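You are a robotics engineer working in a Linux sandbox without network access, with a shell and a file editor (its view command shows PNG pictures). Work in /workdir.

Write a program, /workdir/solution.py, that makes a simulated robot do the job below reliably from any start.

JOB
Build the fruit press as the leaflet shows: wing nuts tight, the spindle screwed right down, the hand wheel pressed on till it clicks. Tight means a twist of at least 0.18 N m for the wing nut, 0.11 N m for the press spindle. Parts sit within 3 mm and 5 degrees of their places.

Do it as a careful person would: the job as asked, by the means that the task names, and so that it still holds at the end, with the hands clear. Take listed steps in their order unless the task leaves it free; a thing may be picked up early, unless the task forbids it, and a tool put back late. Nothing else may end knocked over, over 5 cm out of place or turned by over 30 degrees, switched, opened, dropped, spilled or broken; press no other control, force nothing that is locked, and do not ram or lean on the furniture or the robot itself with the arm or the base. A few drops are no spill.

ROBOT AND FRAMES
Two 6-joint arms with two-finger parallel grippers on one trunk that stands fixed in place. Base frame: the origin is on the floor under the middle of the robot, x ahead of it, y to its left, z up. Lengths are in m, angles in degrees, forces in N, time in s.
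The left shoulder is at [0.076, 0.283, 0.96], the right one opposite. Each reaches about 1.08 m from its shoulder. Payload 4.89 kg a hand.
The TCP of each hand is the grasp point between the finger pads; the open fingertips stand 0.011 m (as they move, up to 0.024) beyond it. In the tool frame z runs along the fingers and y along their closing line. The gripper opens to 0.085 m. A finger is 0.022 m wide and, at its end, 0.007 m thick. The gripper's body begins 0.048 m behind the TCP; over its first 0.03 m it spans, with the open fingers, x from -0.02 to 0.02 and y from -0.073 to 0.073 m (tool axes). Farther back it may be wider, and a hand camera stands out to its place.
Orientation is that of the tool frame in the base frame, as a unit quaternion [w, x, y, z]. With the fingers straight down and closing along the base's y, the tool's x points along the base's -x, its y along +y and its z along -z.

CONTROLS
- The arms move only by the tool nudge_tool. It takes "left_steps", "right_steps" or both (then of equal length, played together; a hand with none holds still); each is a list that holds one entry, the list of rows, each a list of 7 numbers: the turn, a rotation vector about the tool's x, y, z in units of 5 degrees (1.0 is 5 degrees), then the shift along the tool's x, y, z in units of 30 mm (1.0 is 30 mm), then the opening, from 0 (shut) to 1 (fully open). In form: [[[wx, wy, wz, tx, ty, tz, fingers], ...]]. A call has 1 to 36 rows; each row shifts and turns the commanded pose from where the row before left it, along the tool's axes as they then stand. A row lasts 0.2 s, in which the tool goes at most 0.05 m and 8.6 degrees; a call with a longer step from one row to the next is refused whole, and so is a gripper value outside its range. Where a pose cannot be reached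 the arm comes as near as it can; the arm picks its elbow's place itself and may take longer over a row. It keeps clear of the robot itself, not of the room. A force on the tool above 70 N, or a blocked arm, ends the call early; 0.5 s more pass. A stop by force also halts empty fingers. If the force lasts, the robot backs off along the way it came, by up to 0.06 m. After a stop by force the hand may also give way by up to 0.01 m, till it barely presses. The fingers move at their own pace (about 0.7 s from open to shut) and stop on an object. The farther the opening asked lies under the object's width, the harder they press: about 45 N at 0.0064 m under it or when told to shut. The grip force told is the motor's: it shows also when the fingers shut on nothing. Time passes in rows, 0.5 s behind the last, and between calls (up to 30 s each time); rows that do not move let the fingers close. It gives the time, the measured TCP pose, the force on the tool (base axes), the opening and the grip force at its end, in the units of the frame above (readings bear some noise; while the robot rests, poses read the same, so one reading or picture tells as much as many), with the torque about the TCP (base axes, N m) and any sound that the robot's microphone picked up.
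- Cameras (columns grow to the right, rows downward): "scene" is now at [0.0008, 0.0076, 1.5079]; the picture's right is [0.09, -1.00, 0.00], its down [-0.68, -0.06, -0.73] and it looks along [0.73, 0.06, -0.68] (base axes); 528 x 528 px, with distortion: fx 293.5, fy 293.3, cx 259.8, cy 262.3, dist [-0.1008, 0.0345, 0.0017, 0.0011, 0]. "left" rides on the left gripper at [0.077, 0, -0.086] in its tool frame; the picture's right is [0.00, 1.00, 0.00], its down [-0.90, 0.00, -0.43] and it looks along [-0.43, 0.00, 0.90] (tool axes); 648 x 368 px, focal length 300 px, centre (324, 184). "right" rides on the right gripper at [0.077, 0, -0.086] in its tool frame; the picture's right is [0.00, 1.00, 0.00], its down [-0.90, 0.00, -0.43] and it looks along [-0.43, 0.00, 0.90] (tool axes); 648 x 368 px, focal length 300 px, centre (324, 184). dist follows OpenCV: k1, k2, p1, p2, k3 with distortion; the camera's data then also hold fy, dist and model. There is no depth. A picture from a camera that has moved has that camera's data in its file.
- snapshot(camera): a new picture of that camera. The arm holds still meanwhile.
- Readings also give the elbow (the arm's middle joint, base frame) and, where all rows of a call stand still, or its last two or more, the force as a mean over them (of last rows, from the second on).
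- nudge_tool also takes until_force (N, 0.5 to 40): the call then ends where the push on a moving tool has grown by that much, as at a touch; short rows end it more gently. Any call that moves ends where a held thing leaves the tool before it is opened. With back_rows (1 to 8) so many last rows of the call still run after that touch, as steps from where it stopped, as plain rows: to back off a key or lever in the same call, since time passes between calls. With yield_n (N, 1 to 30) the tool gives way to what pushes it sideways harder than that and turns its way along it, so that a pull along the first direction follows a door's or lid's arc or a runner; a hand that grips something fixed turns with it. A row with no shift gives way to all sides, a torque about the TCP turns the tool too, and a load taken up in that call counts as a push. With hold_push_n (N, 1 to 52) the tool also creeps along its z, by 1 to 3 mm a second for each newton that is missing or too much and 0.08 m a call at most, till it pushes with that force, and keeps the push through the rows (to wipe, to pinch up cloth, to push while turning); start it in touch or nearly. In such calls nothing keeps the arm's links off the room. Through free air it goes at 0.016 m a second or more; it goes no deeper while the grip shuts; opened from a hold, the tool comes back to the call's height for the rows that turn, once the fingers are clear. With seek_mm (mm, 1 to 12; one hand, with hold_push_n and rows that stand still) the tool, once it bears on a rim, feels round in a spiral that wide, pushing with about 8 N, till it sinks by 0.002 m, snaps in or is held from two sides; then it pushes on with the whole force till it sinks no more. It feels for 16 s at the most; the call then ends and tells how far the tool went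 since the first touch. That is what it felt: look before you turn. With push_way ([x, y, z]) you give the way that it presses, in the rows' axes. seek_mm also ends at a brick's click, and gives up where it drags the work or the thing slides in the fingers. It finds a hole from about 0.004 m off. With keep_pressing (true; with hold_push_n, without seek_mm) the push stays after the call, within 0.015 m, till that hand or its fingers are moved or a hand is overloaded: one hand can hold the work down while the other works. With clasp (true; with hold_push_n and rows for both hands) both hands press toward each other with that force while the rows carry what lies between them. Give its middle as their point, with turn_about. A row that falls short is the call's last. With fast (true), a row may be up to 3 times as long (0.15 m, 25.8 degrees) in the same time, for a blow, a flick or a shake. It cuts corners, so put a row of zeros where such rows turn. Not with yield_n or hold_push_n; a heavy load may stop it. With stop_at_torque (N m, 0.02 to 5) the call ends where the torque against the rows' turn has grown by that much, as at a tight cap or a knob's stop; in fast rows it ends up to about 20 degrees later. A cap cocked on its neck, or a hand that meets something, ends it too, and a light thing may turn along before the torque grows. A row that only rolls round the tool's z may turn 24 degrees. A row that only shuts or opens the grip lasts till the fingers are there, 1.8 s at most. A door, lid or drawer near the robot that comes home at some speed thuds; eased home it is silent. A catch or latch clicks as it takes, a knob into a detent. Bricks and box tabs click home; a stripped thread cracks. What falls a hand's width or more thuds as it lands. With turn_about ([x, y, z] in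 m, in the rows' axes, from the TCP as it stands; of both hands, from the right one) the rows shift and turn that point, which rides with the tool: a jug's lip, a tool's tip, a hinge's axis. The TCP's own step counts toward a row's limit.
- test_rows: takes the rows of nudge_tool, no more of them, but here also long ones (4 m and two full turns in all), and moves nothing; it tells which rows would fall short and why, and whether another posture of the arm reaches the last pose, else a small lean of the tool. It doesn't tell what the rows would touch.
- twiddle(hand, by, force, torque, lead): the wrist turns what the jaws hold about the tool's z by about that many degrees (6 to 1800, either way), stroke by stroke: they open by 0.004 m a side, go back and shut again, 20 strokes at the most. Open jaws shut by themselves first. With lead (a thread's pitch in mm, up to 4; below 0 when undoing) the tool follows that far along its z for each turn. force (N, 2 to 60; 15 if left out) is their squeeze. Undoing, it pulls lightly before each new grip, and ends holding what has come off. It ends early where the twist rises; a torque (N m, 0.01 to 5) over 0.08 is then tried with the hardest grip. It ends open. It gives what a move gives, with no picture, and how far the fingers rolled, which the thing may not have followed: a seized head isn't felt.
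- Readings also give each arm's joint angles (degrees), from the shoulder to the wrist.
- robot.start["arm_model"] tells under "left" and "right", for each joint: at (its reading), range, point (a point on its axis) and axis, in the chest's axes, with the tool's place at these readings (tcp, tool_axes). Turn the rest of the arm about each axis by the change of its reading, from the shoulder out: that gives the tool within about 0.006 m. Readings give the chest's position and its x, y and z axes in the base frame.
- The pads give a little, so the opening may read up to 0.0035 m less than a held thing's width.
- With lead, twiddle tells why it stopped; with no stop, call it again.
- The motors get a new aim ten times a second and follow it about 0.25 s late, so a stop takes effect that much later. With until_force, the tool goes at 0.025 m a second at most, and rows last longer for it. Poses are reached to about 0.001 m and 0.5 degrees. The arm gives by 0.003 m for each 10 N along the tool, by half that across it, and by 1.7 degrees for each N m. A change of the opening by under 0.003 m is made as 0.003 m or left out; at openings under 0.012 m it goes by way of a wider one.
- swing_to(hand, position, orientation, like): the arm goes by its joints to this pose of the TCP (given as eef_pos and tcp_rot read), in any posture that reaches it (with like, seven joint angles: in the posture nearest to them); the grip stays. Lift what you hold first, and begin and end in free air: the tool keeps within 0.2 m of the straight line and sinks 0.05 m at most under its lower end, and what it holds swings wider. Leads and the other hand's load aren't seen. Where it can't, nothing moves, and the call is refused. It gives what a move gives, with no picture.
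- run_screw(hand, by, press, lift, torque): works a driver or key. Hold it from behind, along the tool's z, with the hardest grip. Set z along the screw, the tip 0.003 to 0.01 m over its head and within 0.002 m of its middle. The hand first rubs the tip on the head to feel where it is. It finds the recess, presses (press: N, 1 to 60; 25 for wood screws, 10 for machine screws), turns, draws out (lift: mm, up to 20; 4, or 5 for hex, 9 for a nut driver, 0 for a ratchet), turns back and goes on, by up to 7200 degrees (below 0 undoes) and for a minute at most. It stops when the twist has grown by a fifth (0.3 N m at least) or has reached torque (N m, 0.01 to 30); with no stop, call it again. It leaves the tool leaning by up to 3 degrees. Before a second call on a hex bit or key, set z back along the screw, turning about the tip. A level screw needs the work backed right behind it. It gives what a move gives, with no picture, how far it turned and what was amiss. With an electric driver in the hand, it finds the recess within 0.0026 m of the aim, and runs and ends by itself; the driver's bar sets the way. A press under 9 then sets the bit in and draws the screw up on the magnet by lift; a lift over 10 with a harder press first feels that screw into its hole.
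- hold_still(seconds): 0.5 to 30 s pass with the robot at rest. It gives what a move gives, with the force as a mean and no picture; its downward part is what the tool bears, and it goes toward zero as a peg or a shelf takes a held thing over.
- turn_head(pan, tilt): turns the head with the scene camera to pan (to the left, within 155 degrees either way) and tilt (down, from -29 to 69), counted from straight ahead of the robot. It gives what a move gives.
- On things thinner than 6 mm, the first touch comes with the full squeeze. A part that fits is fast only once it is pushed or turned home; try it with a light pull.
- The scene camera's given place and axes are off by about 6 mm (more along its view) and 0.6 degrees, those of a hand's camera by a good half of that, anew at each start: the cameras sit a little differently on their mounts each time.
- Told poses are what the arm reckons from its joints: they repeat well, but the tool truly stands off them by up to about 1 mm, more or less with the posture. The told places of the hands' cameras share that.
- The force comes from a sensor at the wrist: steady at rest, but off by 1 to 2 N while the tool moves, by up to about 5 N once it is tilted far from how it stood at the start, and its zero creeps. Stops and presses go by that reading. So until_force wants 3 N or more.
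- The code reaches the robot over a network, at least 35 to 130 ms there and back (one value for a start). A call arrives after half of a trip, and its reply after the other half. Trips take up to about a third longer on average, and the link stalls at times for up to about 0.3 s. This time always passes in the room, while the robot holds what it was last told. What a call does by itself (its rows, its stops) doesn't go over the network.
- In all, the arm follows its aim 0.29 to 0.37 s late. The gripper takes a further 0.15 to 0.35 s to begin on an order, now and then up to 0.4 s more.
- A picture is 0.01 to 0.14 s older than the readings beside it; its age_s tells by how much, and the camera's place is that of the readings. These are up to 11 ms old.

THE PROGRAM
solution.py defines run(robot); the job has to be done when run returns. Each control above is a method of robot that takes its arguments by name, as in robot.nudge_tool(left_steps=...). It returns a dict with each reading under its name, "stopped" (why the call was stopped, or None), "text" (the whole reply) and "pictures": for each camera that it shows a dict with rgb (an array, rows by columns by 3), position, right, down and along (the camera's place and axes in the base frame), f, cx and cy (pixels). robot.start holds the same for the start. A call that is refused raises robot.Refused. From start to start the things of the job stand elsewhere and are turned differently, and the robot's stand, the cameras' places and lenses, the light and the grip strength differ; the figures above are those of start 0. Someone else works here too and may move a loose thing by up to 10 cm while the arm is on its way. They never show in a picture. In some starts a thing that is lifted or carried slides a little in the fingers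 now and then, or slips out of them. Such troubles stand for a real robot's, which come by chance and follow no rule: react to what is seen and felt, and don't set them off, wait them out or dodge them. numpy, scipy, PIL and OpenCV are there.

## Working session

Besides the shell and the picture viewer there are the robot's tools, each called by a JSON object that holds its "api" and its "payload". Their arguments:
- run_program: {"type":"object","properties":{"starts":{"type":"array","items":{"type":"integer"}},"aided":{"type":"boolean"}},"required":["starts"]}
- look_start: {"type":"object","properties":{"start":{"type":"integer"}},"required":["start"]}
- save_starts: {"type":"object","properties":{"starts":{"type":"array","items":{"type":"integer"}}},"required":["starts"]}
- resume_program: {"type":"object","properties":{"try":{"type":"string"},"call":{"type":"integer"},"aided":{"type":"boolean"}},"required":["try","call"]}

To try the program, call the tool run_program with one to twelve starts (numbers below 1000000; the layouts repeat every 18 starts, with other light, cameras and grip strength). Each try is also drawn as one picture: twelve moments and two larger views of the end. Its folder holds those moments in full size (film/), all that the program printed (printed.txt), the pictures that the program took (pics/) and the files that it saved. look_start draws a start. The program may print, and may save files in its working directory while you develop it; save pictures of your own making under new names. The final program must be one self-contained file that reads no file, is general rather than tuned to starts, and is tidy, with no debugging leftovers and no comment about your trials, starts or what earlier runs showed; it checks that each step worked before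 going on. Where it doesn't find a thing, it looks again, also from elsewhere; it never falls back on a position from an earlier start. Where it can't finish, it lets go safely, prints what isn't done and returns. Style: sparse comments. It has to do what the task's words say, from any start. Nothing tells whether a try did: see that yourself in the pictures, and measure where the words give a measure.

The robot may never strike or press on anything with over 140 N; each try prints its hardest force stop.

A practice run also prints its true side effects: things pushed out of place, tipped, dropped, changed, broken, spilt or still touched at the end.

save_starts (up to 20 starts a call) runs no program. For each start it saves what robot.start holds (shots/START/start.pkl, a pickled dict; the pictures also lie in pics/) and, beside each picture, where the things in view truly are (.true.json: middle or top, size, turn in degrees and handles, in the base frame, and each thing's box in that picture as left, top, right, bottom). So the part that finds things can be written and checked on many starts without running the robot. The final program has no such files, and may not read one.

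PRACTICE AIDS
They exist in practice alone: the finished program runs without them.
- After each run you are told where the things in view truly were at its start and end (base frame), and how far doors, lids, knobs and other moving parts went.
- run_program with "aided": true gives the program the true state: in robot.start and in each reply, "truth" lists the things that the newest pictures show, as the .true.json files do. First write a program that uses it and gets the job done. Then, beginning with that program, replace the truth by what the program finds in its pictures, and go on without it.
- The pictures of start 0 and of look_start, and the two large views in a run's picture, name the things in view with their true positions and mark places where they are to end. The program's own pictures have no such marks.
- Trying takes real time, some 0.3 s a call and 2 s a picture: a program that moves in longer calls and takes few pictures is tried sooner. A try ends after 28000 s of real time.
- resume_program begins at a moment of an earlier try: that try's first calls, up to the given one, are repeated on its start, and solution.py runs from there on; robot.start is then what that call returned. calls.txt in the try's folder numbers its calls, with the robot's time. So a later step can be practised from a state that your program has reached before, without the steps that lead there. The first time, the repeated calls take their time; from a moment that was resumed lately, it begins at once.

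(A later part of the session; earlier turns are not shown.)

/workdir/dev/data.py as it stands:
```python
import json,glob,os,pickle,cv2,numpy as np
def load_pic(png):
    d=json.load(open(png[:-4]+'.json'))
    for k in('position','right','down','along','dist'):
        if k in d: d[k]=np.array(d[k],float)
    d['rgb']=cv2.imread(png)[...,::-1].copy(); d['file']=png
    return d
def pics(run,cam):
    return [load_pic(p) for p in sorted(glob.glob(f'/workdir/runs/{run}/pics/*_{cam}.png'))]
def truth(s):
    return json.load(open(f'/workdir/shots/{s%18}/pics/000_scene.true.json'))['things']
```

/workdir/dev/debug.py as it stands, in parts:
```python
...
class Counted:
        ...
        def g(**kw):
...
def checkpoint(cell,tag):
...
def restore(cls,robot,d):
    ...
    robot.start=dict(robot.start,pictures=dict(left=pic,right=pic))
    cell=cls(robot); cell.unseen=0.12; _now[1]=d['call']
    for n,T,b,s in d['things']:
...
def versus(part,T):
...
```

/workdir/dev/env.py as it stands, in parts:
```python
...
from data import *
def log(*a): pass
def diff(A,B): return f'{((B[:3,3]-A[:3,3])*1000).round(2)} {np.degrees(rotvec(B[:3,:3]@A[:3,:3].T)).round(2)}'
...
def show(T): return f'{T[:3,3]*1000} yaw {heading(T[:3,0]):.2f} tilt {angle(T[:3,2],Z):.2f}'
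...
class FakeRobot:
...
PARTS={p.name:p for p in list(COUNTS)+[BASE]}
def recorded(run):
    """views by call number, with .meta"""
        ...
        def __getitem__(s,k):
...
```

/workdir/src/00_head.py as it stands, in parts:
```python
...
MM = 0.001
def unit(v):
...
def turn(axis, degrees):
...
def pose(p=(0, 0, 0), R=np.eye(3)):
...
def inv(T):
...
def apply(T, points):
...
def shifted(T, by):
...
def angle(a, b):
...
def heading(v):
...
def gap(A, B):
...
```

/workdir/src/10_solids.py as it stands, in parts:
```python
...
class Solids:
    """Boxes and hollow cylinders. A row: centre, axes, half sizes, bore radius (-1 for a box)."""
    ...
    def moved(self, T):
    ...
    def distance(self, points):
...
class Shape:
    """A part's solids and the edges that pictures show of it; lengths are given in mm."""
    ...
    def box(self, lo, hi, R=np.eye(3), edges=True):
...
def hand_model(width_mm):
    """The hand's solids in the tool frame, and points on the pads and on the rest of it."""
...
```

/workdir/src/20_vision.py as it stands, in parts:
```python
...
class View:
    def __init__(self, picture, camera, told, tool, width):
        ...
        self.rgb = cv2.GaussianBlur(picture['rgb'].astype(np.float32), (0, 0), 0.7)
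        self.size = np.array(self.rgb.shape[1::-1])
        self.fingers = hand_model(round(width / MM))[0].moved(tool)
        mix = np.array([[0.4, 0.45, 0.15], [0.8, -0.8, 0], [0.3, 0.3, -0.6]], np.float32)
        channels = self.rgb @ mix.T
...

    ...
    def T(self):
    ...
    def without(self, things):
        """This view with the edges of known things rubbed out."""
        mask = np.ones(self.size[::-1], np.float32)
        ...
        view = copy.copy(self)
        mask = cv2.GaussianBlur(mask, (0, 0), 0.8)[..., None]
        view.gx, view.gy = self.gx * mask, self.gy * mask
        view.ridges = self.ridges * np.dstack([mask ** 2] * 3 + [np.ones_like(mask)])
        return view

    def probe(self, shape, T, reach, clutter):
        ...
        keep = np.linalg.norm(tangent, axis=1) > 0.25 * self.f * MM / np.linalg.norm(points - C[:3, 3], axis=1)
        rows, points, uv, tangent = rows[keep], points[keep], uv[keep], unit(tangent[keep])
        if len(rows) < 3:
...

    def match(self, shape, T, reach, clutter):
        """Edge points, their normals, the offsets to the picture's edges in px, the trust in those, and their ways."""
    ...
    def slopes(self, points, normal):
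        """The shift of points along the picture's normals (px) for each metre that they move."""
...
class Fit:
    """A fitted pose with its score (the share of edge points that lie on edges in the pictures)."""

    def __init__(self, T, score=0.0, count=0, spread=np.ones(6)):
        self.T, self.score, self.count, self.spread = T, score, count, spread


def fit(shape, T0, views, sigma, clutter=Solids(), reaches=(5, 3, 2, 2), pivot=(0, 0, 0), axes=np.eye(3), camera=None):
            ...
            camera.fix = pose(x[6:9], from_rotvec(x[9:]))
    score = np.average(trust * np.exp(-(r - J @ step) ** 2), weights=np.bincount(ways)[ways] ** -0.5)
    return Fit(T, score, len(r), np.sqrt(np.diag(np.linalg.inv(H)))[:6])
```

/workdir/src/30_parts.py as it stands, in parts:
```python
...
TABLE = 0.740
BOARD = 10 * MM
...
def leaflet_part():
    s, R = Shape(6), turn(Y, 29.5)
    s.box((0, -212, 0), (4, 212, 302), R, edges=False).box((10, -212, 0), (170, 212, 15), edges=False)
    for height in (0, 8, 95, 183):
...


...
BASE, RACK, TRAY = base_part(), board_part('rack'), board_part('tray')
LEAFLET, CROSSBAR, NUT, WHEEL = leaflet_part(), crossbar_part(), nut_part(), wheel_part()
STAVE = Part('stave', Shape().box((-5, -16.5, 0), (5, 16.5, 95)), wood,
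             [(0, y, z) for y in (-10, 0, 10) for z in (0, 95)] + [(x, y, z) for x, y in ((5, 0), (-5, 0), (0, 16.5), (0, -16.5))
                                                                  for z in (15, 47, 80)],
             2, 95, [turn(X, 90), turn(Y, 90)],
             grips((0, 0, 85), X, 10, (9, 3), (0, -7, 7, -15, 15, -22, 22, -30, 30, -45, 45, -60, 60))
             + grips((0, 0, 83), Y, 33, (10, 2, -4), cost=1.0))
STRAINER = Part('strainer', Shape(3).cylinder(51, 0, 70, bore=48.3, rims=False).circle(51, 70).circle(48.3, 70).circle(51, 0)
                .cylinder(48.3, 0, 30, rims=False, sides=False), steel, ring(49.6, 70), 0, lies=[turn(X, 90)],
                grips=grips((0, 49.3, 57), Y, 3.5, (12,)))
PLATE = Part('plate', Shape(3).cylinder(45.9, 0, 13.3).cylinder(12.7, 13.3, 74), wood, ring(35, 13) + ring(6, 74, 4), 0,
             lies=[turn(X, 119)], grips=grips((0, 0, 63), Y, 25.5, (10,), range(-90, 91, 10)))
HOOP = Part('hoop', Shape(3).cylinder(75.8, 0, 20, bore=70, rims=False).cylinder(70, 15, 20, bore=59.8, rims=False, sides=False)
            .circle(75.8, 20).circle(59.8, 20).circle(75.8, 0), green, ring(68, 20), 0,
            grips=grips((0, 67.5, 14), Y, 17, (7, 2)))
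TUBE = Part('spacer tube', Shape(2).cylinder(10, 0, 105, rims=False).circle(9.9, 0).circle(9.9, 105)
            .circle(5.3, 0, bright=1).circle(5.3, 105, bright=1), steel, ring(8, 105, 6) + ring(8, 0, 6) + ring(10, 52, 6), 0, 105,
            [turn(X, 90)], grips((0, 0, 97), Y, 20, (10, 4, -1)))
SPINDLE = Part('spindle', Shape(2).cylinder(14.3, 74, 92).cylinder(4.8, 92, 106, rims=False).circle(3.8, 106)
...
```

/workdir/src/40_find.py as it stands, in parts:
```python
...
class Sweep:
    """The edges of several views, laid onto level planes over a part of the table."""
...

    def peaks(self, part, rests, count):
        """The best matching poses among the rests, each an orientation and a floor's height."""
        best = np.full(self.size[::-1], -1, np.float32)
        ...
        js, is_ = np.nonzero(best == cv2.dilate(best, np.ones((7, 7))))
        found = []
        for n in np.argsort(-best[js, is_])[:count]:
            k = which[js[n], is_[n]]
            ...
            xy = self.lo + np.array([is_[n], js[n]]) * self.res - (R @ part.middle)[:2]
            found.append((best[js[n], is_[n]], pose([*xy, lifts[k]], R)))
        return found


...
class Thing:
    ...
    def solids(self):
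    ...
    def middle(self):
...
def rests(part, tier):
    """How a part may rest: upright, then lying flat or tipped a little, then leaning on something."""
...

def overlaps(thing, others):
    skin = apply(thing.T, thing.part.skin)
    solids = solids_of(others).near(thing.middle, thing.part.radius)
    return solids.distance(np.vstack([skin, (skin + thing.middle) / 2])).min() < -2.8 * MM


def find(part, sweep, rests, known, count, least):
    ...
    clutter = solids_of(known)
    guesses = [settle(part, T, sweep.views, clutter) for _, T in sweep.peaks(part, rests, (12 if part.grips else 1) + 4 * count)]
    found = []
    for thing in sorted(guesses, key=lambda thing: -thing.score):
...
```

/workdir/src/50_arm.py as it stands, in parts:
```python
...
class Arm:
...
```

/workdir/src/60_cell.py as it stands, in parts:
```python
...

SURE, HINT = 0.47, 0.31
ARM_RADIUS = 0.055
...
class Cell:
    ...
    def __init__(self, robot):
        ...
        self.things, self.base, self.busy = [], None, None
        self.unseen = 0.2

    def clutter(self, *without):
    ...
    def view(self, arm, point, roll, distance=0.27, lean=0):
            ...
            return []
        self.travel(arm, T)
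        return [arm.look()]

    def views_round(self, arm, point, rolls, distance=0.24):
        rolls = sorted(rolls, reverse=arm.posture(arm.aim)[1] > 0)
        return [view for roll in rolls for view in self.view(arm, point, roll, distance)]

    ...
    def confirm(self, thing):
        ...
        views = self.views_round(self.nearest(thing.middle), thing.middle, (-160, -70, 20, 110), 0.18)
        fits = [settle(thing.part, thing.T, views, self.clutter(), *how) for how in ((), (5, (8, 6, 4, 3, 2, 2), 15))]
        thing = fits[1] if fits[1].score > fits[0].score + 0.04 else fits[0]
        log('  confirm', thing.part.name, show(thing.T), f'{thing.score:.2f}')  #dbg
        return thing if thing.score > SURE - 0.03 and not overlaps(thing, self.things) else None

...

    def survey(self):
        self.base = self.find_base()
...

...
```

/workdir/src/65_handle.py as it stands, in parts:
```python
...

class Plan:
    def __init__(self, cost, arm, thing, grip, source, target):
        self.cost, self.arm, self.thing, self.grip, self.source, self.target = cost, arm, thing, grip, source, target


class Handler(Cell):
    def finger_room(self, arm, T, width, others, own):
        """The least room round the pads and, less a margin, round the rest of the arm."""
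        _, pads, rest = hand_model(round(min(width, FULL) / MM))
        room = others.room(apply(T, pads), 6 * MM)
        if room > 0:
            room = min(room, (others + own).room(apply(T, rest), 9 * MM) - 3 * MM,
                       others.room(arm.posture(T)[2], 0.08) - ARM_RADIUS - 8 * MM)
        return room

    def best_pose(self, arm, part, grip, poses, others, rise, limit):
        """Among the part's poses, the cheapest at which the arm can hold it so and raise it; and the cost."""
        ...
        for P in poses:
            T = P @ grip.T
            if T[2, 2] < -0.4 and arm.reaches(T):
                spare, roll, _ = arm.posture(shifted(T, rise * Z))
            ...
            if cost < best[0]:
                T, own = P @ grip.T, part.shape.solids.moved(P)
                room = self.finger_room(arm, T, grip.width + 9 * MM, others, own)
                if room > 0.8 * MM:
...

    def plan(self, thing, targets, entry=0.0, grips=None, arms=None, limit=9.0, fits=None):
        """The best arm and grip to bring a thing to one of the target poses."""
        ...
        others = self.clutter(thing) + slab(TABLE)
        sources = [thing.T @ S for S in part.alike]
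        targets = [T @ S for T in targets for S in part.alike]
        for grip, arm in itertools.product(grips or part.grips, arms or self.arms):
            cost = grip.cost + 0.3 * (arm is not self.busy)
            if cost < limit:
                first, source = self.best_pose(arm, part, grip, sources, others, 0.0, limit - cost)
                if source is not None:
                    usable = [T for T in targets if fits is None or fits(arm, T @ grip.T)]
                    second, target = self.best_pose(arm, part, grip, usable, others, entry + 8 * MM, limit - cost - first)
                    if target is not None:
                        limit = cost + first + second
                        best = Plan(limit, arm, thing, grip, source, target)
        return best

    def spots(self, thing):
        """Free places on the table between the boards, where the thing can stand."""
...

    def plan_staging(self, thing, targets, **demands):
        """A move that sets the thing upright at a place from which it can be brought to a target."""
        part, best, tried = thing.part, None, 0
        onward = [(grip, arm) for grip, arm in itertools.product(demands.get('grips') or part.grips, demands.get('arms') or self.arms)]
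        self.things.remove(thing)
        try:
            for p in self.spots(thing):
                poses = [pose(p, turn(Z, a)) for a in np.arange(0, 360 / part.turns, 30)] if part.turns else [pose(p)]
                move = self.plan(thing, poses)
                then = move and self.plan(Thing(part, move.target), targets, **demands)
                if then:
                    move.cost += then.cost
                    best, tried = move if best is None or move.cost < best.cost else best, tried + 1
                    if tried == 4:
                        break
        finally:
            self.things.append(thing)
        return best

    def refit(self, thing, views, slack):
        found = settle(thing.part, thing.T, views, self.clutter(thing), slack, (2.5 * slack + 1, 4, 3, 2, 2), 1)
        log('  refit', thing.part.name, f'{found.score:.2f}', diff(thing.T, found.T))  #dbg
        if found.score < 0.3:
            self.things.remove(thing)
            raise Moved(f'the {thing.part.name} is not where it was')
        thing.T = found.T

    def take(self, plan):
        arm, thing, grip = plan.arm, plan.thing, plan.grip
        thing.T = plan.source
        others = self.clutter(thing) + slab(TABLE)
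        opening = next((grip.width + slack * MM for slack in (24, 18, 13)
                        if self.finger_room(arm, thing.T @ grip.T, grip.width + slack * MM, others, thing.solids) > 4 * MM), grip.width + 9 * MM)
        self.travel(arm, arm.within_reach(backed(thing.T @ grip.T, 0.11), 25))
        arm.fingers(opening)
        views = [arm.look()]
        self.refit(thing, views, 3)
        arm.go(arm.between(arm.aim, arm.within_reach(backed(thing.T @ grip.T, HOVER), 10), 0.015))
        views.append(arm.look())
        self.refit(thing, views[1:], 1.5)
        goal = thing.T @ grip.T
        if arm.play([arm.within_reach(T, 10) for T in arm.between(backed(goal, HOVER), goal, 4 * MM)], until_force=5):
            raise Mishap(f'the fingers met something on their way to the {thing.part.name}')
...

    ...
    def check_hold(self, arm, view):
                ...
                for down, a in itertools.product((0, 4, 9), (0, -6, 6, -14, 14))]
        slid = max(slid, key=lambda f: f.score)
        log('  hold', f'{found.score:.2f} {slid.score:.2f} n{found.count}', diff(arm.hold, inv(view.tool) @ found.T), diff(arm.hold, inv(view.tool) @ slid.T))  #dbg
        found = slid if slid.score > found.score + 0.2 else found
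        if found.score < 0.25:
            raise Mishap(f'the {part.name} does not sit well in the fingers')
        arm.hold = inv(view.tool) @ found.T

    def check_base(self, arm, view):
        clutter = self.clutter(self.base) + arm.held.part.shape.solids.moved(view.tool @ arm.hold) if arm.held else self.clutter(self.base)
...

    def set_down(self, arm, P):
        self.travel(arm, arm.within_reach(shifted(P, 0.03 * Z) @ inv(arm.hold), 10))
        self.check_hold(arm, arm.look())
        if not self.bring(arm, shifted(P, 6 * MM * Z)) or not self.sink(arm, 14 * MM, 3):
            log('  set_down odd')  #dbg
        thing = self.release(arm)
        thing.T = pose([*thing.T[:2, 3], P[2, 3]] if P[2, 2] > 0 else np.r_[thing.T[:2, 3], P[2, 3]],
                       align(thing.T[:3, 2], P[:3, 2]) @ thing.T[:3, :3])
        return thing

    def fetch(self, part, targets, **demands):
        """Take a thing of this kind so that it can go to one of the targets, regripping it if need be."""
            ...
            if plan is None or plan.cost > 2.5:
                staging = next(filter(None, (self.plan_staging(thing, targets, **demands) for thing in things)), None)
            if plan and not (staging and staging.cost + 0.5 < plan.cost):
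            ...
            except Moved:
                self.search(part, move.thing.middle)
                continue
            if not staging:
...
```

View /workdir/tmp/a.png

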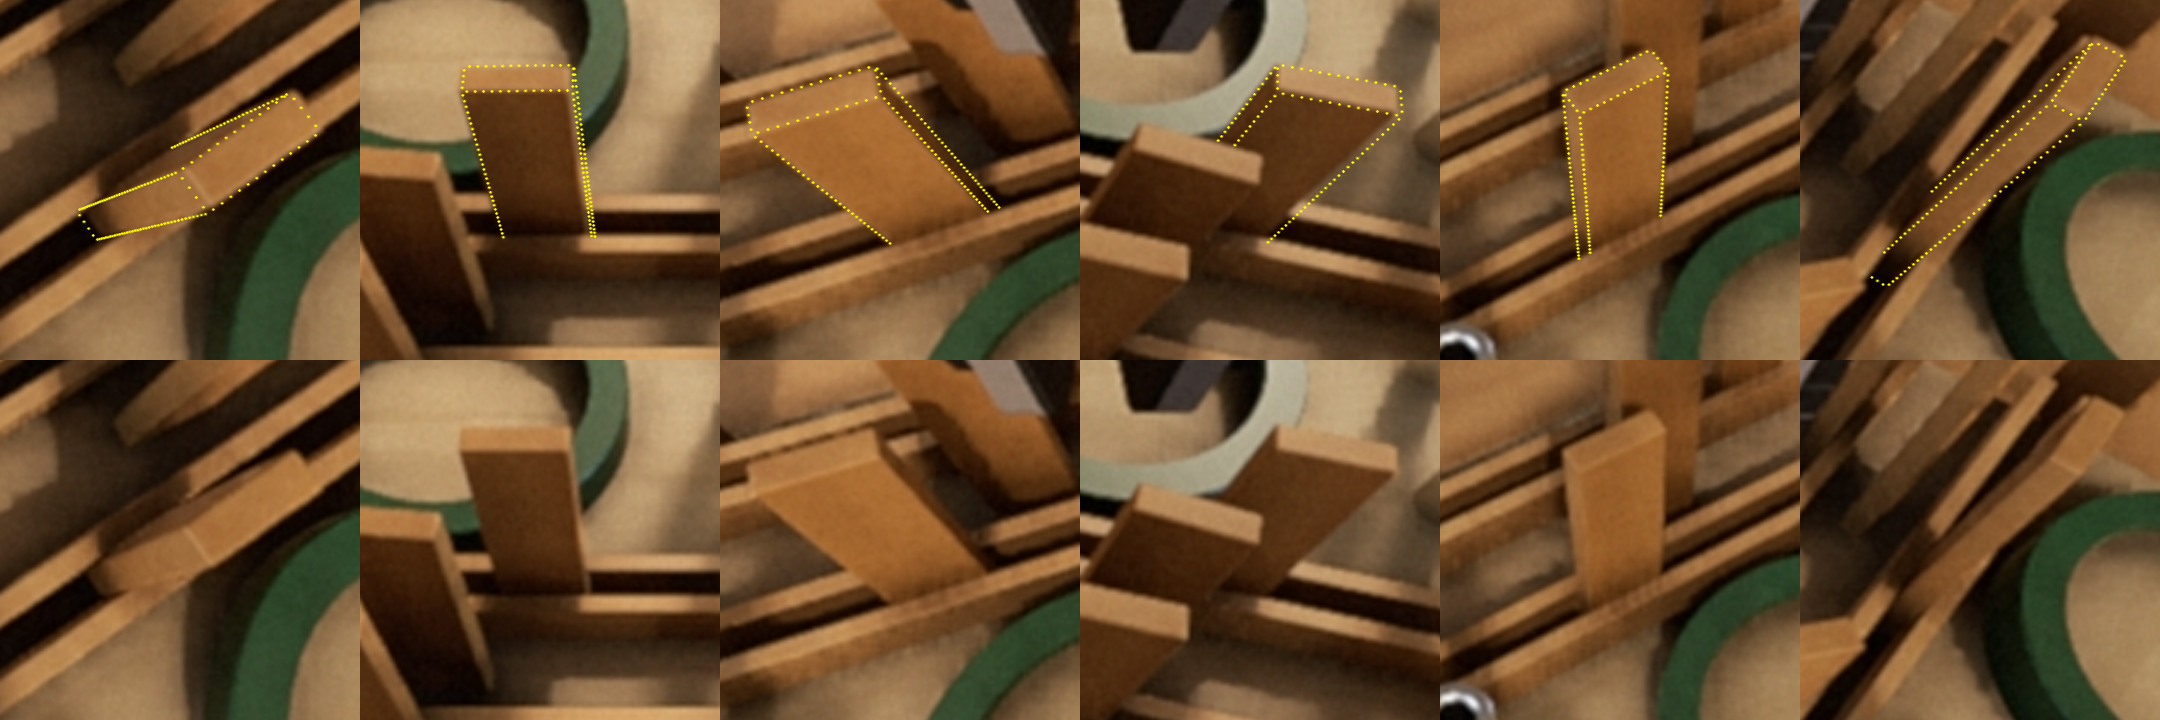

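```bash
cd /workdir; python3 - <<'E'
p='src/20_vision.py'; s=open(p).read()
s=s.replace("        view.ridges = self.ridges * np.dstack([mask ** 2] * 3 + [np.ones_like(mask)])\n","        view.ridges, view.fresh = self.ridges * mask ** 2, mask[..., 0] > 0.5\n")
s=s.replace("        mask = cv2.GaussianBlur(mask, (0, 0), 0.8)[..., None]\n        view.gx, view.gy = self.gx * mask, self.gy * mask\n","        mask = cv2.GaussianBlur(mask, (0, 0), 0.8)[..., None]\n")
s=s.replace("        self.size = np.array(self.rgb.shape[1::-1])\n","        self.size = np.array(self.rgb.shape[1::-1])\n        self.fresh = np.ones(self.rgb.shape[:2], bool)\n")
s=s.replace("        rows, points, uv, tangent = rows[keep]","        keep &= self.fresh[tuple(np.round(uv).astype(int).T[::-1])]\n        rows, points, uv, tangent = rows[keep]")
s=s.replace('"""This view with the edges of known things rubbed out."""','"""This view with the edges of known things left out."""')
open(p,'w').write(s)
p='src/40_find.py'; s=open(p).read()
s=s.replace('''    def peaks(self, part, rests, count):
        """The best matching poses among the rests, each an orientation and a floor's height."""''','''    def peaks(self, part, rests):
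        """The best matching poses among the rests, each an orientation and a floor's height."""''')
s=s.replace('''        found = []
        for n in np.argsort(-best[js, is_])[:count]:''','''        for n in np.argsort(-best[js, is_])[:400]:''')
s=s.replace('''            found.append((best[js[n], is_[n]], pose([*xy, lifts[k]], R)))
        return found
''','''            yield Thing(part, pose([*xy, lifts[k]], R))
''')
s=s.replace('''def overlaps(thing, others):''','''def overlaps(thing, others, by=2.8 * MM):''').replace(".min() < -2.8 * MM",".min() < -by")
s=s.replace('''    guesses = [settle(part, T, sweep.views, clutter) for _, T in sweep.peaks(part, rests, (12 if part.grips else 1) + 4 * count)]
''','''    guesses = (guess for guess in sweep.peaks(part, rests) if not (part.grips and overlaps(guess, known, 4.5 * MM)))
    guesses = [settle(part, guess.T, sweep.views, clutter)
               for guess in itertools.islice(guesses, (14 if part.grips else 1) + 4 * count)]
''')
open(p,'w').write(s)
p='src/30_parts.py'; s=open(p).read()
s=s.replace("s.box((0, -212, 0), (4, 212, 302), R, edges=False).box((10, -212, 0), (170, 212, 15), edges=False)","s.box((0, -212, 0), (150, 212, 302), R, edges=False)")
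open(p,'w').write(s)
E
cat > tmp/g1.py <<'E'
exec(open('dev/env.py').read())
R=recorded('011_start2'); ks=[k for k in R if 40<k<=80 and dict.__getitem__(R,k)['side']=='left']
V=[R[k] for k in ks]; last=R[max(k for k in R if k<=114)].things
W=[v.without(last) for v in V]
S=Sweep(W,(.57,.06),(1.26,.78)); print([(round(float(t.score),2),show(t.T)) for t in find(STAVE,S,rests(STAVE,0),last,5,0.2)])
# stave size
mk=lambda t,w,h,h0: Shape().box((-t,-w,h0),(t,w,h))
for run in ('011_start2','011_start6'):
    R=recorded(run); ks=list(R); M=lambda k:dict.__getitem__(R,k)
    for i,k in enumerate(ks):
        if M(k)['held']=='stave' and M(ks[i-1])['held'] is None:
            vs=[R[ks[i-2]],R[ks[i-1]]]; v=R[k]; T=v.tool@v.meta['hold']
            m=v.match(STAVE.shape,T,2.5,Solids())
            pts,n,off,w,ways=m; q=apply(inv(T),pts)*1000; g=v.slopes(pts,n); o=[]
            for sel in ((ways==0)&(np.sign(q[:,1])==a)&((q[:,2]>50)==b) for a in(1,-1) for b in(0,1)):
                if sel.sum(): 
                    out=unit((q[sel].mean(0)-[0,0,47.5])*[0,1/16.5,1/47.5])@T[:3,:3].T
                    o.append((q[sel].mean(0).round()[1:].tolist(),round(float(np.median(off[sel]*np.sign(g[sel]@out)/np.linalg.norm(g[sel],axis=1))*1000),2)))
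            sides=[round(float(np.median(off[sel]/(g[sel]@T[:3,0]*a))*1000),2) for a in(1,-1) for sel in [(ways==2)&(np.sign(q[:,0])==a)&(w>.5)] if sel.sum()]
            print(k,o,sides)
E
python3 tmp/g1.py
```

```text
[(0.46, '[822.6346 477.8924 749.8478] yaw 3.11 tilt 1.10'), (0.42, '[826.1617 629.6989 740.4855] yaw 70.18 tilt 0.27'), (0.41, '[767.8482 666.5888 739.9603] yaw 23.21 tilt 0.30'), (0.27, '[822.0031 620.4738 740.2574] yaw 70.37 tilt 0.29')]
139 [([17.0, 95.0], -0.26), ([-16.0, 0.0], -0.43), ([-16.0, 95.0], -0.6)] [0.56, -0.62]
159 [([16.0, 95.0], -0.21), ([-16.0, -0.0], 0.67), ([-16.0, 95.0], 0.3)] [0.2, 0.12]
177 [([16.0, 95.0], -0.21), ([-17.0, -0.0], 0.55), ([-17.0, 95.0], -0.61)] [0.58, -0.47]
195 [([16.0, 0.0], 0.24), ([16.0, 95.0], 0.6), ([-16.0, 95.0], -0.2)] [-0.02, 0.19]
212 [([17.0, -0.0], 0.33), ([17.0, 95.0], 0.29), ([-16.0, 95.0], -0.1)] [-0.25, 0.55]
229 [([16.0, 0.0], -0.03), ([16.0, 95.0], 0.61), ([-17.0, 95.0], 0.04)] [-0.25, 0.52]
107 [([17.0, -0.0], 0.57), ([17.0, 95.0], -0.19), ([-16.0, 95.0], -0.46)] [0.05, 0.12]
126 [([17.0, 0.0], -0.63), ([17.0, 95.0], 0.57), ([-16.0, 95.0], 0.26)] [0.02, 0.11]
144 [([16.0, 0.0], 0.61), ([16.0, 95.0], -0.34), ([-17.0, 95.0], -0.84)] [-0.26, 0.17]
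161 [([16.0, 95.0], 0.76), ([-17.0, 0.0], 0.61), ([-17.0, 95.0], 0.67)] [0.41, -0.12]
203 [([16.0, 95.0], 0.32), ([-16.0, -0.0], 0.76), ([-16.0, 95.0], 0.53)] [0.23, -0.21]
221 [([16.0, 95.0], -0.19), ([-17.0, 0.0], -0.17), ([-17.0, 95.0], -0.49)] [-0.03, -0.05]
240 [([17.0, 0.0], 0.65), ([17.0, 95.0], -0.17), ([-16.0, 95.0], -0.53)] [-0.01, 0.19]
260 [([16.0, 95.0], -0.52), ([-16.0, 95.0], -0.03)] [-0.8]
274 [([17.0, 95.0], 0.76), ([-16.0, 0.0], 0.83), ([-16.0, 95.0], -0.75)] [-0.31, 0.35]
309 [([16.0, 95.0], -0.39), ([-16.0, 0.0], -0.64), ([-17.0, 95.0], 0.04)] [0.24, -0.17]
```

```bash
cd /workdir; python3 - <<'E'
p='src/20_vision.py'; s=open(p).read()
s=s.replace('''    """A fitted pose with its score (the share of edge points that lie on edges in the pictures)."""

    def __init__(self, T, score=0.0, count=0, spread=np.ones(6)):
        self.T, self.score, self.count, self.spread = T, score, count, spread
''','''    """A fitted pose, and the shares of its edge points that lie on (score) and near (support) edges in the pictures."""

    def __init__(self, T, count=0, score=0.0, support=0.0):
        self.T, self.count, self.score, self.support = T, count, score, support
''')
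a=s.index("    score = np.average(")
s=s[:a]+'''    shares = (np.average(trust * np.exp(-((r - J @ step) / px) ** 2), weights=np.bincount(ways)[ways] ** -0.5) for px in (1, 2.2))
    return Fit(T, len(r), *shares)
'''
open(p,'w').write(s)
p='src/30_parts.py'; s=open(p).read()
s=s.replace("grips((0, 0, 83), Y, 33, (10, 2, -4), cost=1.0))","grips((0, 0, 82), Y, 33, (10, 2, -2, -4.5, -6.5), cost=1.0))")
s=s.replace("grips=grips((0, 49.3, 57), Y, 3.5, (12,)))","grips=grips((0, 49.3, 57), Y, 3.5, (12,), (0, -15, 15, -30, 30, -45, 45)))")
s=s.replace("grips=grips((0, 67.5, 14), Y, 17, (7, 2)))","grips=grips((0, 67.5, 14), Y, 17, (7, 4, 1), (0, -15, 15, -30, 30)))")
s=s.replace("[turn(X, 90)], grips((0, 0, 97), Y, 20, (10, 4, -1)))","[turn(X, 90)], grips((0, 0, 93), Y, 20, (10, 4, -1)))")
open(p,'w').write(s)

p='src/60_cell.py'; s=open(p).read()
s=s.replace("SURE, HINT = 0.47, 0.31","SURE, LIKELY, HINT = 0.46, 0.36, 0.28")
s=s.replace('''        self.travel(arm, T)
        return [arm.look()]
''','''        self.travel(arm, T)
        view = arm.look()
        if arm.held:
            view.fingers += arm.held.part.shape.solids.moved(view.tool @ arm.hold)
        return [view]
''')
s=s.replace('''        fits = [settle(thing.part''','''        views = [view.without(self.things) for view in views]
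        fits = [settle(thing.part''')
s=s.replace("thing.score > SURE - 0.03","thing.score > LIKELY")
a=s.index("    def survey(self)")
s=s[:a]+'''    def survey_side(self, arm, views=()):
        """Forget the loose things on the arm's side, and find them anew."""
        lo, hi = area = self.area(arm)
        views = [*views, *self.scan(arm, (140, -10))]
        self.things = [thing for thing in self.things
                       if thing.built or (thing.middle[1] > self.base.T[1, 3]) != (arm is self.left)]
        parts = [part for part in COUNTS if (part in LEFT_SIDE) == (arm is self.left) or part.grips and self.surveyed]
        self.detect(parts, views, area, [0], False)
        self.detect(parts, views, area, [0, 1])

    def survey(self):
        self.base = self.find_base()
        self.base.built = True
        self.things.append(self.base)
        for arm in (self.right, self.left):
            self.survey_side(arm, self.calibrate(arm))
        self.surveyed, self.unseen = True, 0.12

    def search(self, part, near=None):
        """Look for missing things of a kind: round a place first, then all over the table."""
        before = self.missing(part)
        if near is not None:
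            near = np.r_[max(near[0], self.base.T[0, 3] - 0.15), near[1], TABLE + 0.04]
            views = self.views_round(self.nearest(near), near, (-150, -90, -30, 30, 90, 150), 0.3)
            self.detect([part], views, (near - 0.2, near + 0.2), range(3))
        for rolls, arm in itertools.product(((70, -90), (170, 10, -140)), self.arms[::1 if part in LEFT_SIDE else -1]):
            if self.missing(part) < before or self.loose(part):
                return
            self.detect([part], self.scan(arm, rolls), self.area(arm), range(3))
'''
s=s.replace("lo, hi = area = self.area(arm)","area = self.area(arm)")
s=s.replace("        self.unseen = 0.2\n","        self.surveyed, self.unseen = False, 0.2\n")
open(p,'w').write(s)

p='src/65_handle.py'; s=open(p).read()
s=s.replace('''class Plan:
    def __init__(self, cost, arm, thing, grip, source, target):
        self.cost, self.arm, self.thing, self.grip, self.source, self.target = cost, arm, thing, grip, source, target
''','''class Plan:
    """Who takes a thing how, and where to. skew: the fingers close at this angle to it and turn it as they do."""

    def __init__(self, cost, arm, thing, grip, source, skew, target):
        self.cost, self.arm, self.thing, self.grip = cost, arm, thing, grip
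        self.source, self.skew, self.target = source, skew, target


def grasp(P, grip, skew=0):
    """The tool's pose for a grip on a part at P, and the width that the fingers have to pass."""
    point, a = apply(P, grip.point), math.radians(abs(skew))
    T = pose(point, turn(Z, skew)) @ shifted(P, -point) @ grip.T if skew else P @ grip.T
    return T, grip.width / math.cos(a) + 0.026 * math.tan(a)
''')
s=s.replace("def best_pose(self, arm, part, grip, poses, others, rise, limit):","def best_pose(self, arm, part, grip, poses, others, rise, limit, skew=0):")
s=s.replace('''            T = P @ grip.T
            if T[2, 2]''','''            T, width = grasp(P, grip, skew)
            if T[2, 2]''')
s=s.replace('''                T, own = P @ grip.T, part.shape.solids.moved(P)
                room = self.finger_room(arm, T, grip.width + 9 * MM, others, own)''','''                T, own = grasp(P, grip, skew)[0], part.shape.solids.moved(P)
                room = self.finger_room(arm, T, width + 9 * MM, others, own)''')
s=s.replace('''        for grip, arm in itertools.product(grips or part.grips, arms or self.arms):
            cost = grip.cost + 0.3 * (arm is not self.busy)
            if cost < limit:
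                first, source = self.best_pose(arm, part, grip, sources, others, 0.0, limit - cost)''','''        skews = (0, -15, 15, -30, 30) if skewed else (0,)
        for skew, grip, arm in itertools.product(skews, grips or part.grips, arms or self.arms):
            cost = grip.cost + 0.3 * (arm is not self.busy) + abs(skew) / 12
            if cost < limit:
                first, source = self.best_pose(arm, part, grip, sources, others, 0.0, limit - cost, skew)''')
s=s.replace("limit=9.0, fits=None):","limit=9.0, skewed=False):")
s=s.replace('''                    usable = [T for T in targets if fits is None or fits(arm, T @ grip.T)]
                    second, target = self.best_pose(arm, part, grip, usable,''','''                    second, target = self.best_pose(arm, part, grip, targets,''')
s=s.replace("Plan(limit, arm, thing, grip, source, target)","Plan(limit, arm, thing, grip, source, skew, target)")
a=s.index("    def plan_staging"); b=s.index("    def refit")
s=s[:a]+'''    def plan_staging(self, thing, targets, **demands):
        """A move that sets the thing upright at a place from which it can be brought to a target."""
        part, others, plans = thing.part, self.clutter(thing) + slab(TABLE), []
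        skewed = abs(thing.T[2, 2]) < 0.7 and part.ends > 0
        sources = [thing.T @ S for S in part.alike]
        grips = [grip for grip in part.grips if any(
            self.best_pose(arm, part, grip, sources, others, 0.0, 9.0, skew)[1] is not None
            for arm in self.arms for skew in (0, -15, 15, -30, 30)[:5 if skewed else 1])]
        for p in self.spots(thing) if grips else ():
            stand_in = Thing(part, thing.T)
            with self.swapped(thing, stand_in):
                onward = {}
                for a in range(0, 360 // part.turns, 30) if part.turns else [0]:
                    stand_in.T = pose(p, turn(Z, a))
                    then = self.plan(stand_in, targets, limit=2.5, **demands)
                    if then:
                        onward[a] = then.cost
            move = onward and self.plan(thing, [pose(p, turn(Z, a)) for a in onward], grips=grips, skewed=skewed)
            if move:
                move.cost += np.mean(list(onward.values()))
                plans.append(move)
                if len(plans) == 4:
                    break
        return min(plans, key=lambda plan: plan.cost, default=None)

'''+s[b:]
s=s.replace('''            stand_in = Thing(part, thing.T)
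            with self.swapped(thing, stand_in):
                onward = {}
                for a in range(0, 360 // part.turns, 30) if part.turns else [0]:
                    stand_in.T = pose(p, turn(Z, a))
                    then = self.plan(stand_in, targets, limit=2.5, **demands)
                    if then:
                        onward[a] = then.cost
''','''            onward = {a: self.plan(thing, targets, limit=2.5, at=pose(p, turn(Z, a)), **demands)
                      for a in (range(0, 360 // part.turns, 30) if part.turns else [0])}
            onward = {a: then.cost for a, then in onward.items() if then}
''')
s=s.replace("limit=9.0, skewed=False):","limit=9.0, skewed=False, at=None):")
s=s.replace('''        sources = [thing.T @ S for S in part.alike]
        targets =''','''        sources = [(thing.T if at is None else at) @ S for S in part.alike]
        targets =''')
a=s.index("    def take(self"); b=s.index("        if arm.play([arm.within_reach(T, 10) for T in arm.between(backed(goal")
s=s[:a]+'''    def take(self, plan):
        arm, thing, grip = plan.arm, plan.thing, plan.grip
        thing.T = plan.source
        others = self.clutter(thing) + slab(TABLE)
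        goal, width = grasp(thing.T, grip, plan.skew)
        opening = width + next((slack for slack in (0.024, 0.018, 0.013)
                                if self.finger_room(arm, goal, width + slack, others, thing.solids) > 4 * MM), 9 * MM)
        self.travel(arm, arm.within_reach(backed(goal, 0.11), 25))
        arm.fingers(opening)
        self.refit(thing, [arm.look()], 3)
        goal = grasp(thing.T, grip, plan.skew)[0]
        arm.go([arm.within_reach(T, 25) for T in arm.between(arm.aim, backed(goal, HOVER), 0.015)])
        self.refit(thing, [arm.look()], 1.5)
        goal = grasp(thing.T, grip, plan.skew)[0]
'''+s[b:]
s=s.replace('''f'{found.score:.2f} {slid.score:.2f} n{found.count}\'''','''f'{found.score:.2f} {slid.score:.2f} | {found.support:.2f} {slid.support:.2f} n{found.count}\'''')
s=s.replace("slid = max(slid, key=lambda f: f.score)","slid = max(slid, key=lambda f: f.support)")
s=s.replace("slid.score > found.score + 0.2","slid.support > found.support + 0.1")
s=s.replace("        arm.hold = inv(view.tool) @ found.T\n","        arm.hold = inv(view.tool) @ found.T\n        log('  ', versus(part, found.T))  #dbg\n")
s=s.replace("                self.search(part, move.thing.middle)\n","                self.survey_side(self.left if move.thing.middle[1] > self.base.T[1, 3] else self.right)\n")
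s=s.replace('''pose([*thing.T[:2, 3], P[2, 3]] if P[2, 2] > 0 else np.r_[thing.T[:2, 3], P[2, 3]],
                       align''','''pose([*thing.T[:2, 3], P[2, 3]], align''')
open(p,'w').write(s)
E
sed -i "s/cell=cls(robot); cell.unseen=0.12;/cell=cls(robot); cell.unseen=0.12; cell.surveyed=True;/" dev/debug.py
sed -i "s/^def log(\*a): pass/def log(*a): pass\ndef versus(*a): pass/" dev/env.py
cat >> dev/env.py <<'E'
def offline(state,s=0):
    d=pickle.load(open(state,'rb')); c=Job(FakeRobot(s)); c.unseen=0.12; c.surveyed=True
    for n,T,b,sc in d['things']:
        t=Thing(PARTS[n],T,sc); t.built=b; c.things.append(t)
        if n=='base': c.base=t
    for a,e in zip(c.arms,d['arms']):
        a.camera.fix=e['fix']; a.mount=e['mount']; a.aim=e['aim']; a.base=e['base']
    return c
def tshow(T): return f'[{T[0,3]*1000:.0f} {T[1,3]*1000:.0f} {T[2,3]*1000:.0f}] y{heading(T[:3,0]):.0f} t{angle(T[:3,2],-Z):.0f}'
def pshow(m): return m and f'{m.arm.side} {m.cost:.2f} w{m.grip.width*1000:.0f} skew {m.skew} {tshow(m.source@m.grip.T)} -> {tshow(m.target@m.grip.T)}'
E
cat > tmp/g2.py <<'E'
exec(open('dev/env.py').read())
c=offline('runs/011_start2/state_strainer.pkl',2)
th=[t for t in c.loose(STAVE) if abs(t.T[2,2])<.5][0]
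t=time.time(); print(pshow(c.plan(th,[c.base.T@POCKETS[5]],entry=0.02)),time.time()-t)
t=time.time(); print(len(c.spots(th)),time.time()-t)
t=time.time(); print(pshow(c.plan_staging(th,[c.base.T@POCKETS[5]],entry=0.02)),time.time()-t)
for part,z,e in((PLATE,.075,.035),(NUT,0.173,.014)):
  for th in c.loose(part):
    tg=[c.base.T@pose([0,-0.108*(part is NUT),z],turn(Z,a)) for a in range(0,180 if part is NUT else 1,15)]
    dem=dict(entry=e) if part is PLATE else dict(entry=e,grips=NUT.grips[:2])
    t=time.time(); print(pshow(c.plan(th,tg,**dem)),time.time()-t)
    t=time.time(); print(pshow(c.plan_staging(th,tg,**dem)),time.time()-t)
E
python3 tmp/g2.py
```

```text
None 0.04606461524963379
164 0.43097472190856934
None 0.27853941917419434
right 0.78 w26 skew 0 [701 -337 822] y148 t18 -> [833 159 891] y-148 t20 0.04351234436035156
right 0.61 w26 skew 0 [706 -340 822] y165 t8 -> [754 -119 827] y-165 t0 0.5750470161437988
None 0.01060032844543457
right 1.30 w18 skew 0 [848 -74 780] y-95 t1 -> [789 -99 779] y180 t0 1.5863056182861328
None 0.005428314208984375
right 1.35 w18 skew 0 [894 -78 779] y85 t1 -> [769 -119 779] y180 t0 1.635730504989624
```

```bash
cd /workdir; cat > tmp/g3.py <<'E'
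exec(open('dev/env.py').read())
c=offline('runs/011_start2/state_strainer.pkl',2); a=c.left
th=[t for t in c.loose(STAVE) if abs(t.T[2,2])<.5][0]; print(th.middle,th.T[:3,2])
others=c.clutter(th)+slab(TABLE); rows=[]
for g in STAVE.grips:
  for S in STAVE.alike:
    for sk in (0,-15,15,-30,30):
      T,w=grasp(th.T@S,g,sk)
      if T[2,2]<-.4:
        sp,roll,spine=a.posture(T)
        if sp>0 and abs(roll)<166:
            _,pads,rest=hand_model(round((w+.009)/MM)); _,p2,_=hand_model(round(g.width/MM))
            rows.append((round(min(others.room(apply(T,pads),.02),others.room(apply(T,p2),.02))*1000,1),round(others.room(apply(T,rest),.02)*1000,1),round(others.room(spine,.1)*1000),sk,round(g.cost,2),round(angle(T[:3,2],-Z)),round(sp*1000)))
for r in sorted(rows,key=lambda r:-min(r[0],r[1]-3))[:14]: print(r)
E
python3 tmp/g3.py | sed 's/np.float64//g'
```

```text
[0.9848 0.2845 0.7448] [-0.2935  0.956  -0.0032]
((-3.2), (-5.3), 35, 15, 2.67, 50, 112)
((-3.2), (-5.3), 35, 15, 2.67, 50, 112)
((-3.2), (-5.3), 35, 15, 2.67, 50, 112)
((-3.2), (-5.3), 35, 15, 2.67, 50, 112)
((-3.3), (-5.4), 100, 15, 2.67, 30, 86)
((-3.3), (-5.4), 100, 15, 2.67, 30, 86)
((-3.3), (-5.4), 100, 15, 2.67, 30, 86)
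((-3.3), (-5.4), 100, 15, 2.67, 30, 86)
((0.2), (-5.4), 100, 15, 3.0, 30, 87)
((0.2), (-5.4), 100, 15, 3.0, 30, 87)
((0.2), (-5.4), 100, 15, 3.0, 30, 87)
((0.2), (-5.4), 100, 15, 3.0, 30, 87)
((-1.6), (-5.5), 75, 15, 2.83, 40, 103)
((-1.6), (-5.5), 75, 15, 2.83, 40, 103)
```

```bash
cd /workdir; python3 - <<'E'
p='src/30_parts.py'; s=open(p).read()
s=s.replace("grips((0, 0, 82), Y, 33, (10, 2, -2, -4.5, -6.5), cost=1.0))","""grips((0, 0, 82), Y, 33, (10, 2, -2, -4.5, -6.5), cost=1.0)
             + [g for z in (55, 82) for across, width in ((X, 10), (Y, 33))
                for g in grips((0, 0, z), across, width, (3, 1, -1.5, -4), (-90, -80, -70, 70, 80, 90), 1.0)])""")
s=s.replace("grips((0, 0, 93), Y, 20, (10, 4, -1)))","grips((0, 0, 93), Y, 20, (10, 4, -1)) + grips((0, 0, 65), Y, 20, (6, 2), (-90, -75, 75, 90), 1.0))")
open(p,'w').write(s)
p='src/65_handle.py'; s=open(p).read()
a=s.index("    def spots(self"); b=s.index("    def refit")
s=s[:a]+'''    def stands(self, thing, R):
        """Free places between the boards' outer edges, each as the poses in which the thing can rest there."""
        part, (x0, y0) = thing.part, self.base.T[:2, 3]
        others = self.clutter(thing)
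        others = Solids(others.rows[others.hi[:, 2] > TABLE + 1.5 * BOARD])
        boards = [board.T for board in self.things if board.part in (RACK, TRAY)]
        front = min([T[0, 3] for T in boards] + [x0]) - 0.14
        grid = np.array(list(itertools.product(np.arange(front, x0 + 0.11, 0.015), y0 + np.arange(-0.36, 0.43, 0.015), [TABLE])))
        free = np.minimum(*(others.distance(grid + z * Z) for z in (0.02, 0.06)))
        away = np.linalg.norm(grid - thing.middle, axis=1) + 2 * np.maximum(grid[:, 0] - x0 + 0.03, 0)
        turns = range(0, 360, 30) if abs(R[2, 2]) < 0.9 else range(0, 360 // part.turns, 30) if part.turns else [0]
        for k in np.argsort(away - 6 * np.minimum(free, 0.07)):
            poses = []
            for a in turns if free[k] > 0.022 else ():
                spin = turn(Z, a) @ R
                P = pose(grid[k] - (spin @ part.middle) * [1, 1, 0] - Z * (part.skin @ spin[2]).min(), spin)
                skin = apply(P, part.skin)
                edges = np.min([(np.abs(apply(inv(T), skin)[:, :2]) - [0.14, 0.135]).max(1) for T in boards] + [1 + 0 * skin[:, 0]], 0)
                lift = Z * BOARD * (edges.max() < 0)
                if (edges.min() > 8 * MM or edges.max() < -4 * MM) and skin[:, 0].min() > front \\
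                        and others.room(skin + lift, 0.012) >= 0.012:
                    poses.append(shifted(P, lift))
            if poses:
                yield poses

    def plan_staging(self, thing, R, onward):
        """A move that sets the thing down, turned by R, at a place from which there is an onward plan."""
        part, others, plans = thing.part, self.clutter(thing) + slab(TABLE), []
        skews = (0, -15, 15, -30, 30) if abs(thing.T[2, 2]) < 0.7 and part.ends else (0,)
        sources = [thing.T @ S for S in part.alike]
        grips = [grip for grip in part.grips
                 if (R @ grip.T[:3, 2])[2] < -0.4 or R[2, 2] < 0.9
                 if any(self.best_pose(arm, part, grip, sources, others, 0.0, 9.0, skew)[1] is not None
                        for arm in self.arms for skew in skews)]
        for poses in itertools.islice(self.stands(thing, R), 150 if grips else 0):
            poses = [(then.cost, P) for P in poses for then in [onward(P)] if then]
            move = poses and self.plan(thing, [P for _, P in poses], grips=grips, skews=skews)
            if move:
                move.cost += np.mean([cost for cost, _ in poses])
                plans.append(move)
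                if len(plans) == 5:
                    break
        return min(plans, key=lambda plan: plan.cost, default=None)

    def plan_regrip(self, thing, targets, **demands):
        """A move that stands the thing up handily, or else lays it where it can be stood up."""
        def onward(P):
            return self.plan(thing, targets, limit=2.5, at=P, **demands)

        def raising(P):
            foot = np.r_[apply(P, thing.part.middle)[:2], apply(P, thing.part.skin)[:, 2].min()]
            return self.plan(thing, [pose(foot, turn(Z, a)) for a in range(0, 180, 30)], limit=5, at=P)

        move = self.plan_staging(thing, np.eye(3), onward)
        if move is None and thing.part.lies and abs(thing.T[2, 2]) < 0.7:
            up = thing.T[2, :3]
            R = max(thing.part.lies, key=lambda R: max((R @ S[:3, :3].T)[2] @ up for S in thing.part.alike))
            move = self.plan_staging(thing, R, raising)
        return move

'''+s[b:]
s=s.replace("limit=9.0, skewed=False, at=None):","limit=9.0, skews=(0,), at=None):")
s=s.replace("        skews = (0, -15, 15, -30, 30) if skewed else (0,)\n","")
s=s.replace("self.plan_staging(thing, targets, **demands) for thing in things","self.plan_regrip(thing, targets, **demands) for thing in things")
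a=s.index("    def set_down"); b=s.index("    def fetch")
s=s[:a]+'''    def set_down(self, arm, P):
        self.travel(arm, arm.within_reach(shifted(P, 0.03 * Z) @ inv(arm.hold), 10))
        self.check_hold(arm, arm.look())
        if self.bring(arm, shifted(P, 5 * MM * Z)):
            self.sink(arm, 12 * MM, 3)
        self.release(arm).T = P

'''+s[b:]
open(p,'w').write(s)
E
cat > tmp/g2.py <<'E'
exec(open('dev/env.py').read())
c=offline('runs/011_start2/state_strainer.pkl',2)
th=[t for t in c.loose(STAVE) if abs(t.T[2,2])<.5][0]
for k in range(3):
    t=time.time(); p=c.plan(th,[c.base.T@POCKETS[5]],entry=0.02); print('direct',pshow(p),time.time()-t)
    if p: break
    t=time.time(); m=c.plan_regrip(th,[c.base.T@POCKETS[5]],entry=0.02); print(pshow(m),time.time()-t)
    th.T=m.target; print(th.middle,th.T[:3,2])
E
python3 tmp/g2.py
```

```text
direct None 0.1401073932647705
left 7.44 w33 skew 0 [972 322 772] y-73 t10 -> [718 2 772] y90 t10 21.041605234146118
[0.7176 0.0412 0.745 ] [-0. -1. -0.]
direct left 4.10 w33 skew 0 [718 -8 771] y90 t30 -> [749 158 876] y-178 t60 0.4106724262237549
```

```bash
cd /workdir; python3 - <<'E'
p='src/65_handle.py'; s=open(p).read()
s=s.replace("limit=9.0","limit=12.0").replace("0.0, 9.0, skew","0.0, 12.0, skew")
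a=s.index("    def fetch")
s=s[:a]+'''    def choose(self, part, targets, **demands):
        """The next move with a thing of this kind, and whether it leads straight to a target."""
        things = sorted(self.loose(part), key=lambda thing: (abs(thing.T[2, 2]) < 0.8, gap(thing.T, targets[0])))
        plan = None
        for thing in things:
            if abs(thing.T[2, 2]) > 0.8:
                plan = self.plan(thing, targets, limit=plan.cost - 0.1 if plan else 2.5, **demands) or plan
        if plan:
            return plan, True
        for thing in things:
            plan = self.plan_regrip(thing, targets, **demands)
            if plan:
                return plan, False
        for thing in things:
            plan = self.plan(thing, targets, **demands)
            if plan:
                return plan, True
        raise Mishap(f'no way to grip the {part.name} was found')

    def fetch(self, part, targets, **demands):
        """Take a thing of this kind so that it can go to one of the targets, regripping it if need be."""
        for _ in range(5):
            if not self.loose(part):
                self.search(part)
            if not self.loose(part):
                raise Mishap(f'no {part.name} was found')
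            plan, direct = self.choose(part, targets, **demands)
            log('plan', part.name, 'stage' * (not direct), plan.arm.side, f'{plan.cost:.2f} w{plan.grip.width * 1000:.0f}', plan.skew, show(plan.source @ plan.grip.T), '->', show(plan.target @ plan.grip.T))  #dbg
            try:
                self.take(plan)
            except Moved:
                self.survey_side(self.left if plan.thing.middle[1] > self.base.T[1, 3] else self.right)
                continue
            if direct:
                return plan
            self.set_down(plan.arm, plan.target)
        raise Mishap(f'the {part.name} could not be taken')
'''
open(p,'w').write(s)
E
cat > tmp/x3.py <<'E'
def steps(c,first):
    k=['survey','strainer','staves','plate','hoop','tubes','crossbar'].index(first)
    if k<=0: c.survey(); log({p.name:c.missing(p) for p in COUNTS if c.missing(p)}); checkpoint(c,'survey')
    if k<=1:
        plan=c.fetch(STRAINER,[c.base.T@pose([0,0,0.038])],entry=0.02); a=plan.arm
        c.line_up(a,c.seat_of(plan),0.0205); c.sink(a,0.030,6); c.release(a,True); checkpoint(c,'strainer')
    if k<=2:
      for P in sorted(POCKETS,key=lambda P:-np.linalg.norm((c.base.T@P)[:2,3]-SHOULDER[:2])):
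        plan=c.fetch(STAVE,[c.base.T@P],entry=0.02); a=plan.arm
        c.line_up(a,c.seat_of(plan),0.02); c.sink(a,0.030,8)
        if c.height(a)>0.042: c.sink(a,c.height(a)-0.034,14)
        c.release(a,True)
      checkpoint(c,'staves')
    if k<=3:
        plan=c.fetch(PLATE,[c.base.T@pose([0,0,0.07])],entry=0.04); a=plan.arm
        c.line_up(a,c.seat_of(plan),0.04); c.sink(a,0.055,5); c.release(a,True); a.look(); checkpoint(c,'plate')
    if k<=4:
        plan=c.fetch(HOOP,[c.base.T@pose([0,0,0.127])],entry=0.007); a=plan.arm
        c.line_up(a,c.seat_of(plan),0.007); c.sink(a,0.025,5); a.look(); c.release(a,True); a.look(); checkpoint(c,'hoop')
    if k<=5:
      for y in (-.108,.108):
        plan=c.fetch(TUBE,[c.base.T@pose([0,y,0.05])],entry=0.137); a=plan.arm
        c.line_up(a,c.seat_of(plan),0.137)
        for i in range(4):
            c.sink(a,c.height(a)-0.045,8,2)
            if c.height(a)<0.053: break
        c.release(a,True); a.look()
      checkpoint(c,'tubes')
    if k<=6:
        plan=c.fetch(CROSSBAR,[c.base.T@pose([0,0,0.155])],entry=0.032); a=plan.arm
        c.line_up(a,c.seat_of(plan),0.032)
        for i in range(3):
            c.sink(a,c.height(a)-0.150,8)
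            if c.height(a)<0.158: break
        c.release(a,True); a.look(); checkpoint(c,'crossbar')
@guarded
def run(robot):
    if 'STATE' in globals(): steps(restore(Job,robot,STATE),FIRST)
    else: steps(Job(robot),'survey')
E
python3 dev/build.py tmp/x3.py
cat > tmp/l.sh <<'E'
# l.sh run [pattern to drop]
grep -v "found 0\|trim\|true-est\|lifted\|resync\|shut\|^ \|bring\|${2:-zzzz}" /workdir/runs/$1/log.txt | awk '/refit/{ if ($(NF-6)>0.5 || $5>0.5 || $6+0>0.5 && $6+0<1) next} / base 0/{if($4>0.45) next} /hold/{if($8-$7<0.05 && $4>0.4) next} /sink/{print $1,$2,"sink",$5,$NF+0; next} {print}' | cut -c1-170
E
```

```text
1520 lines
```

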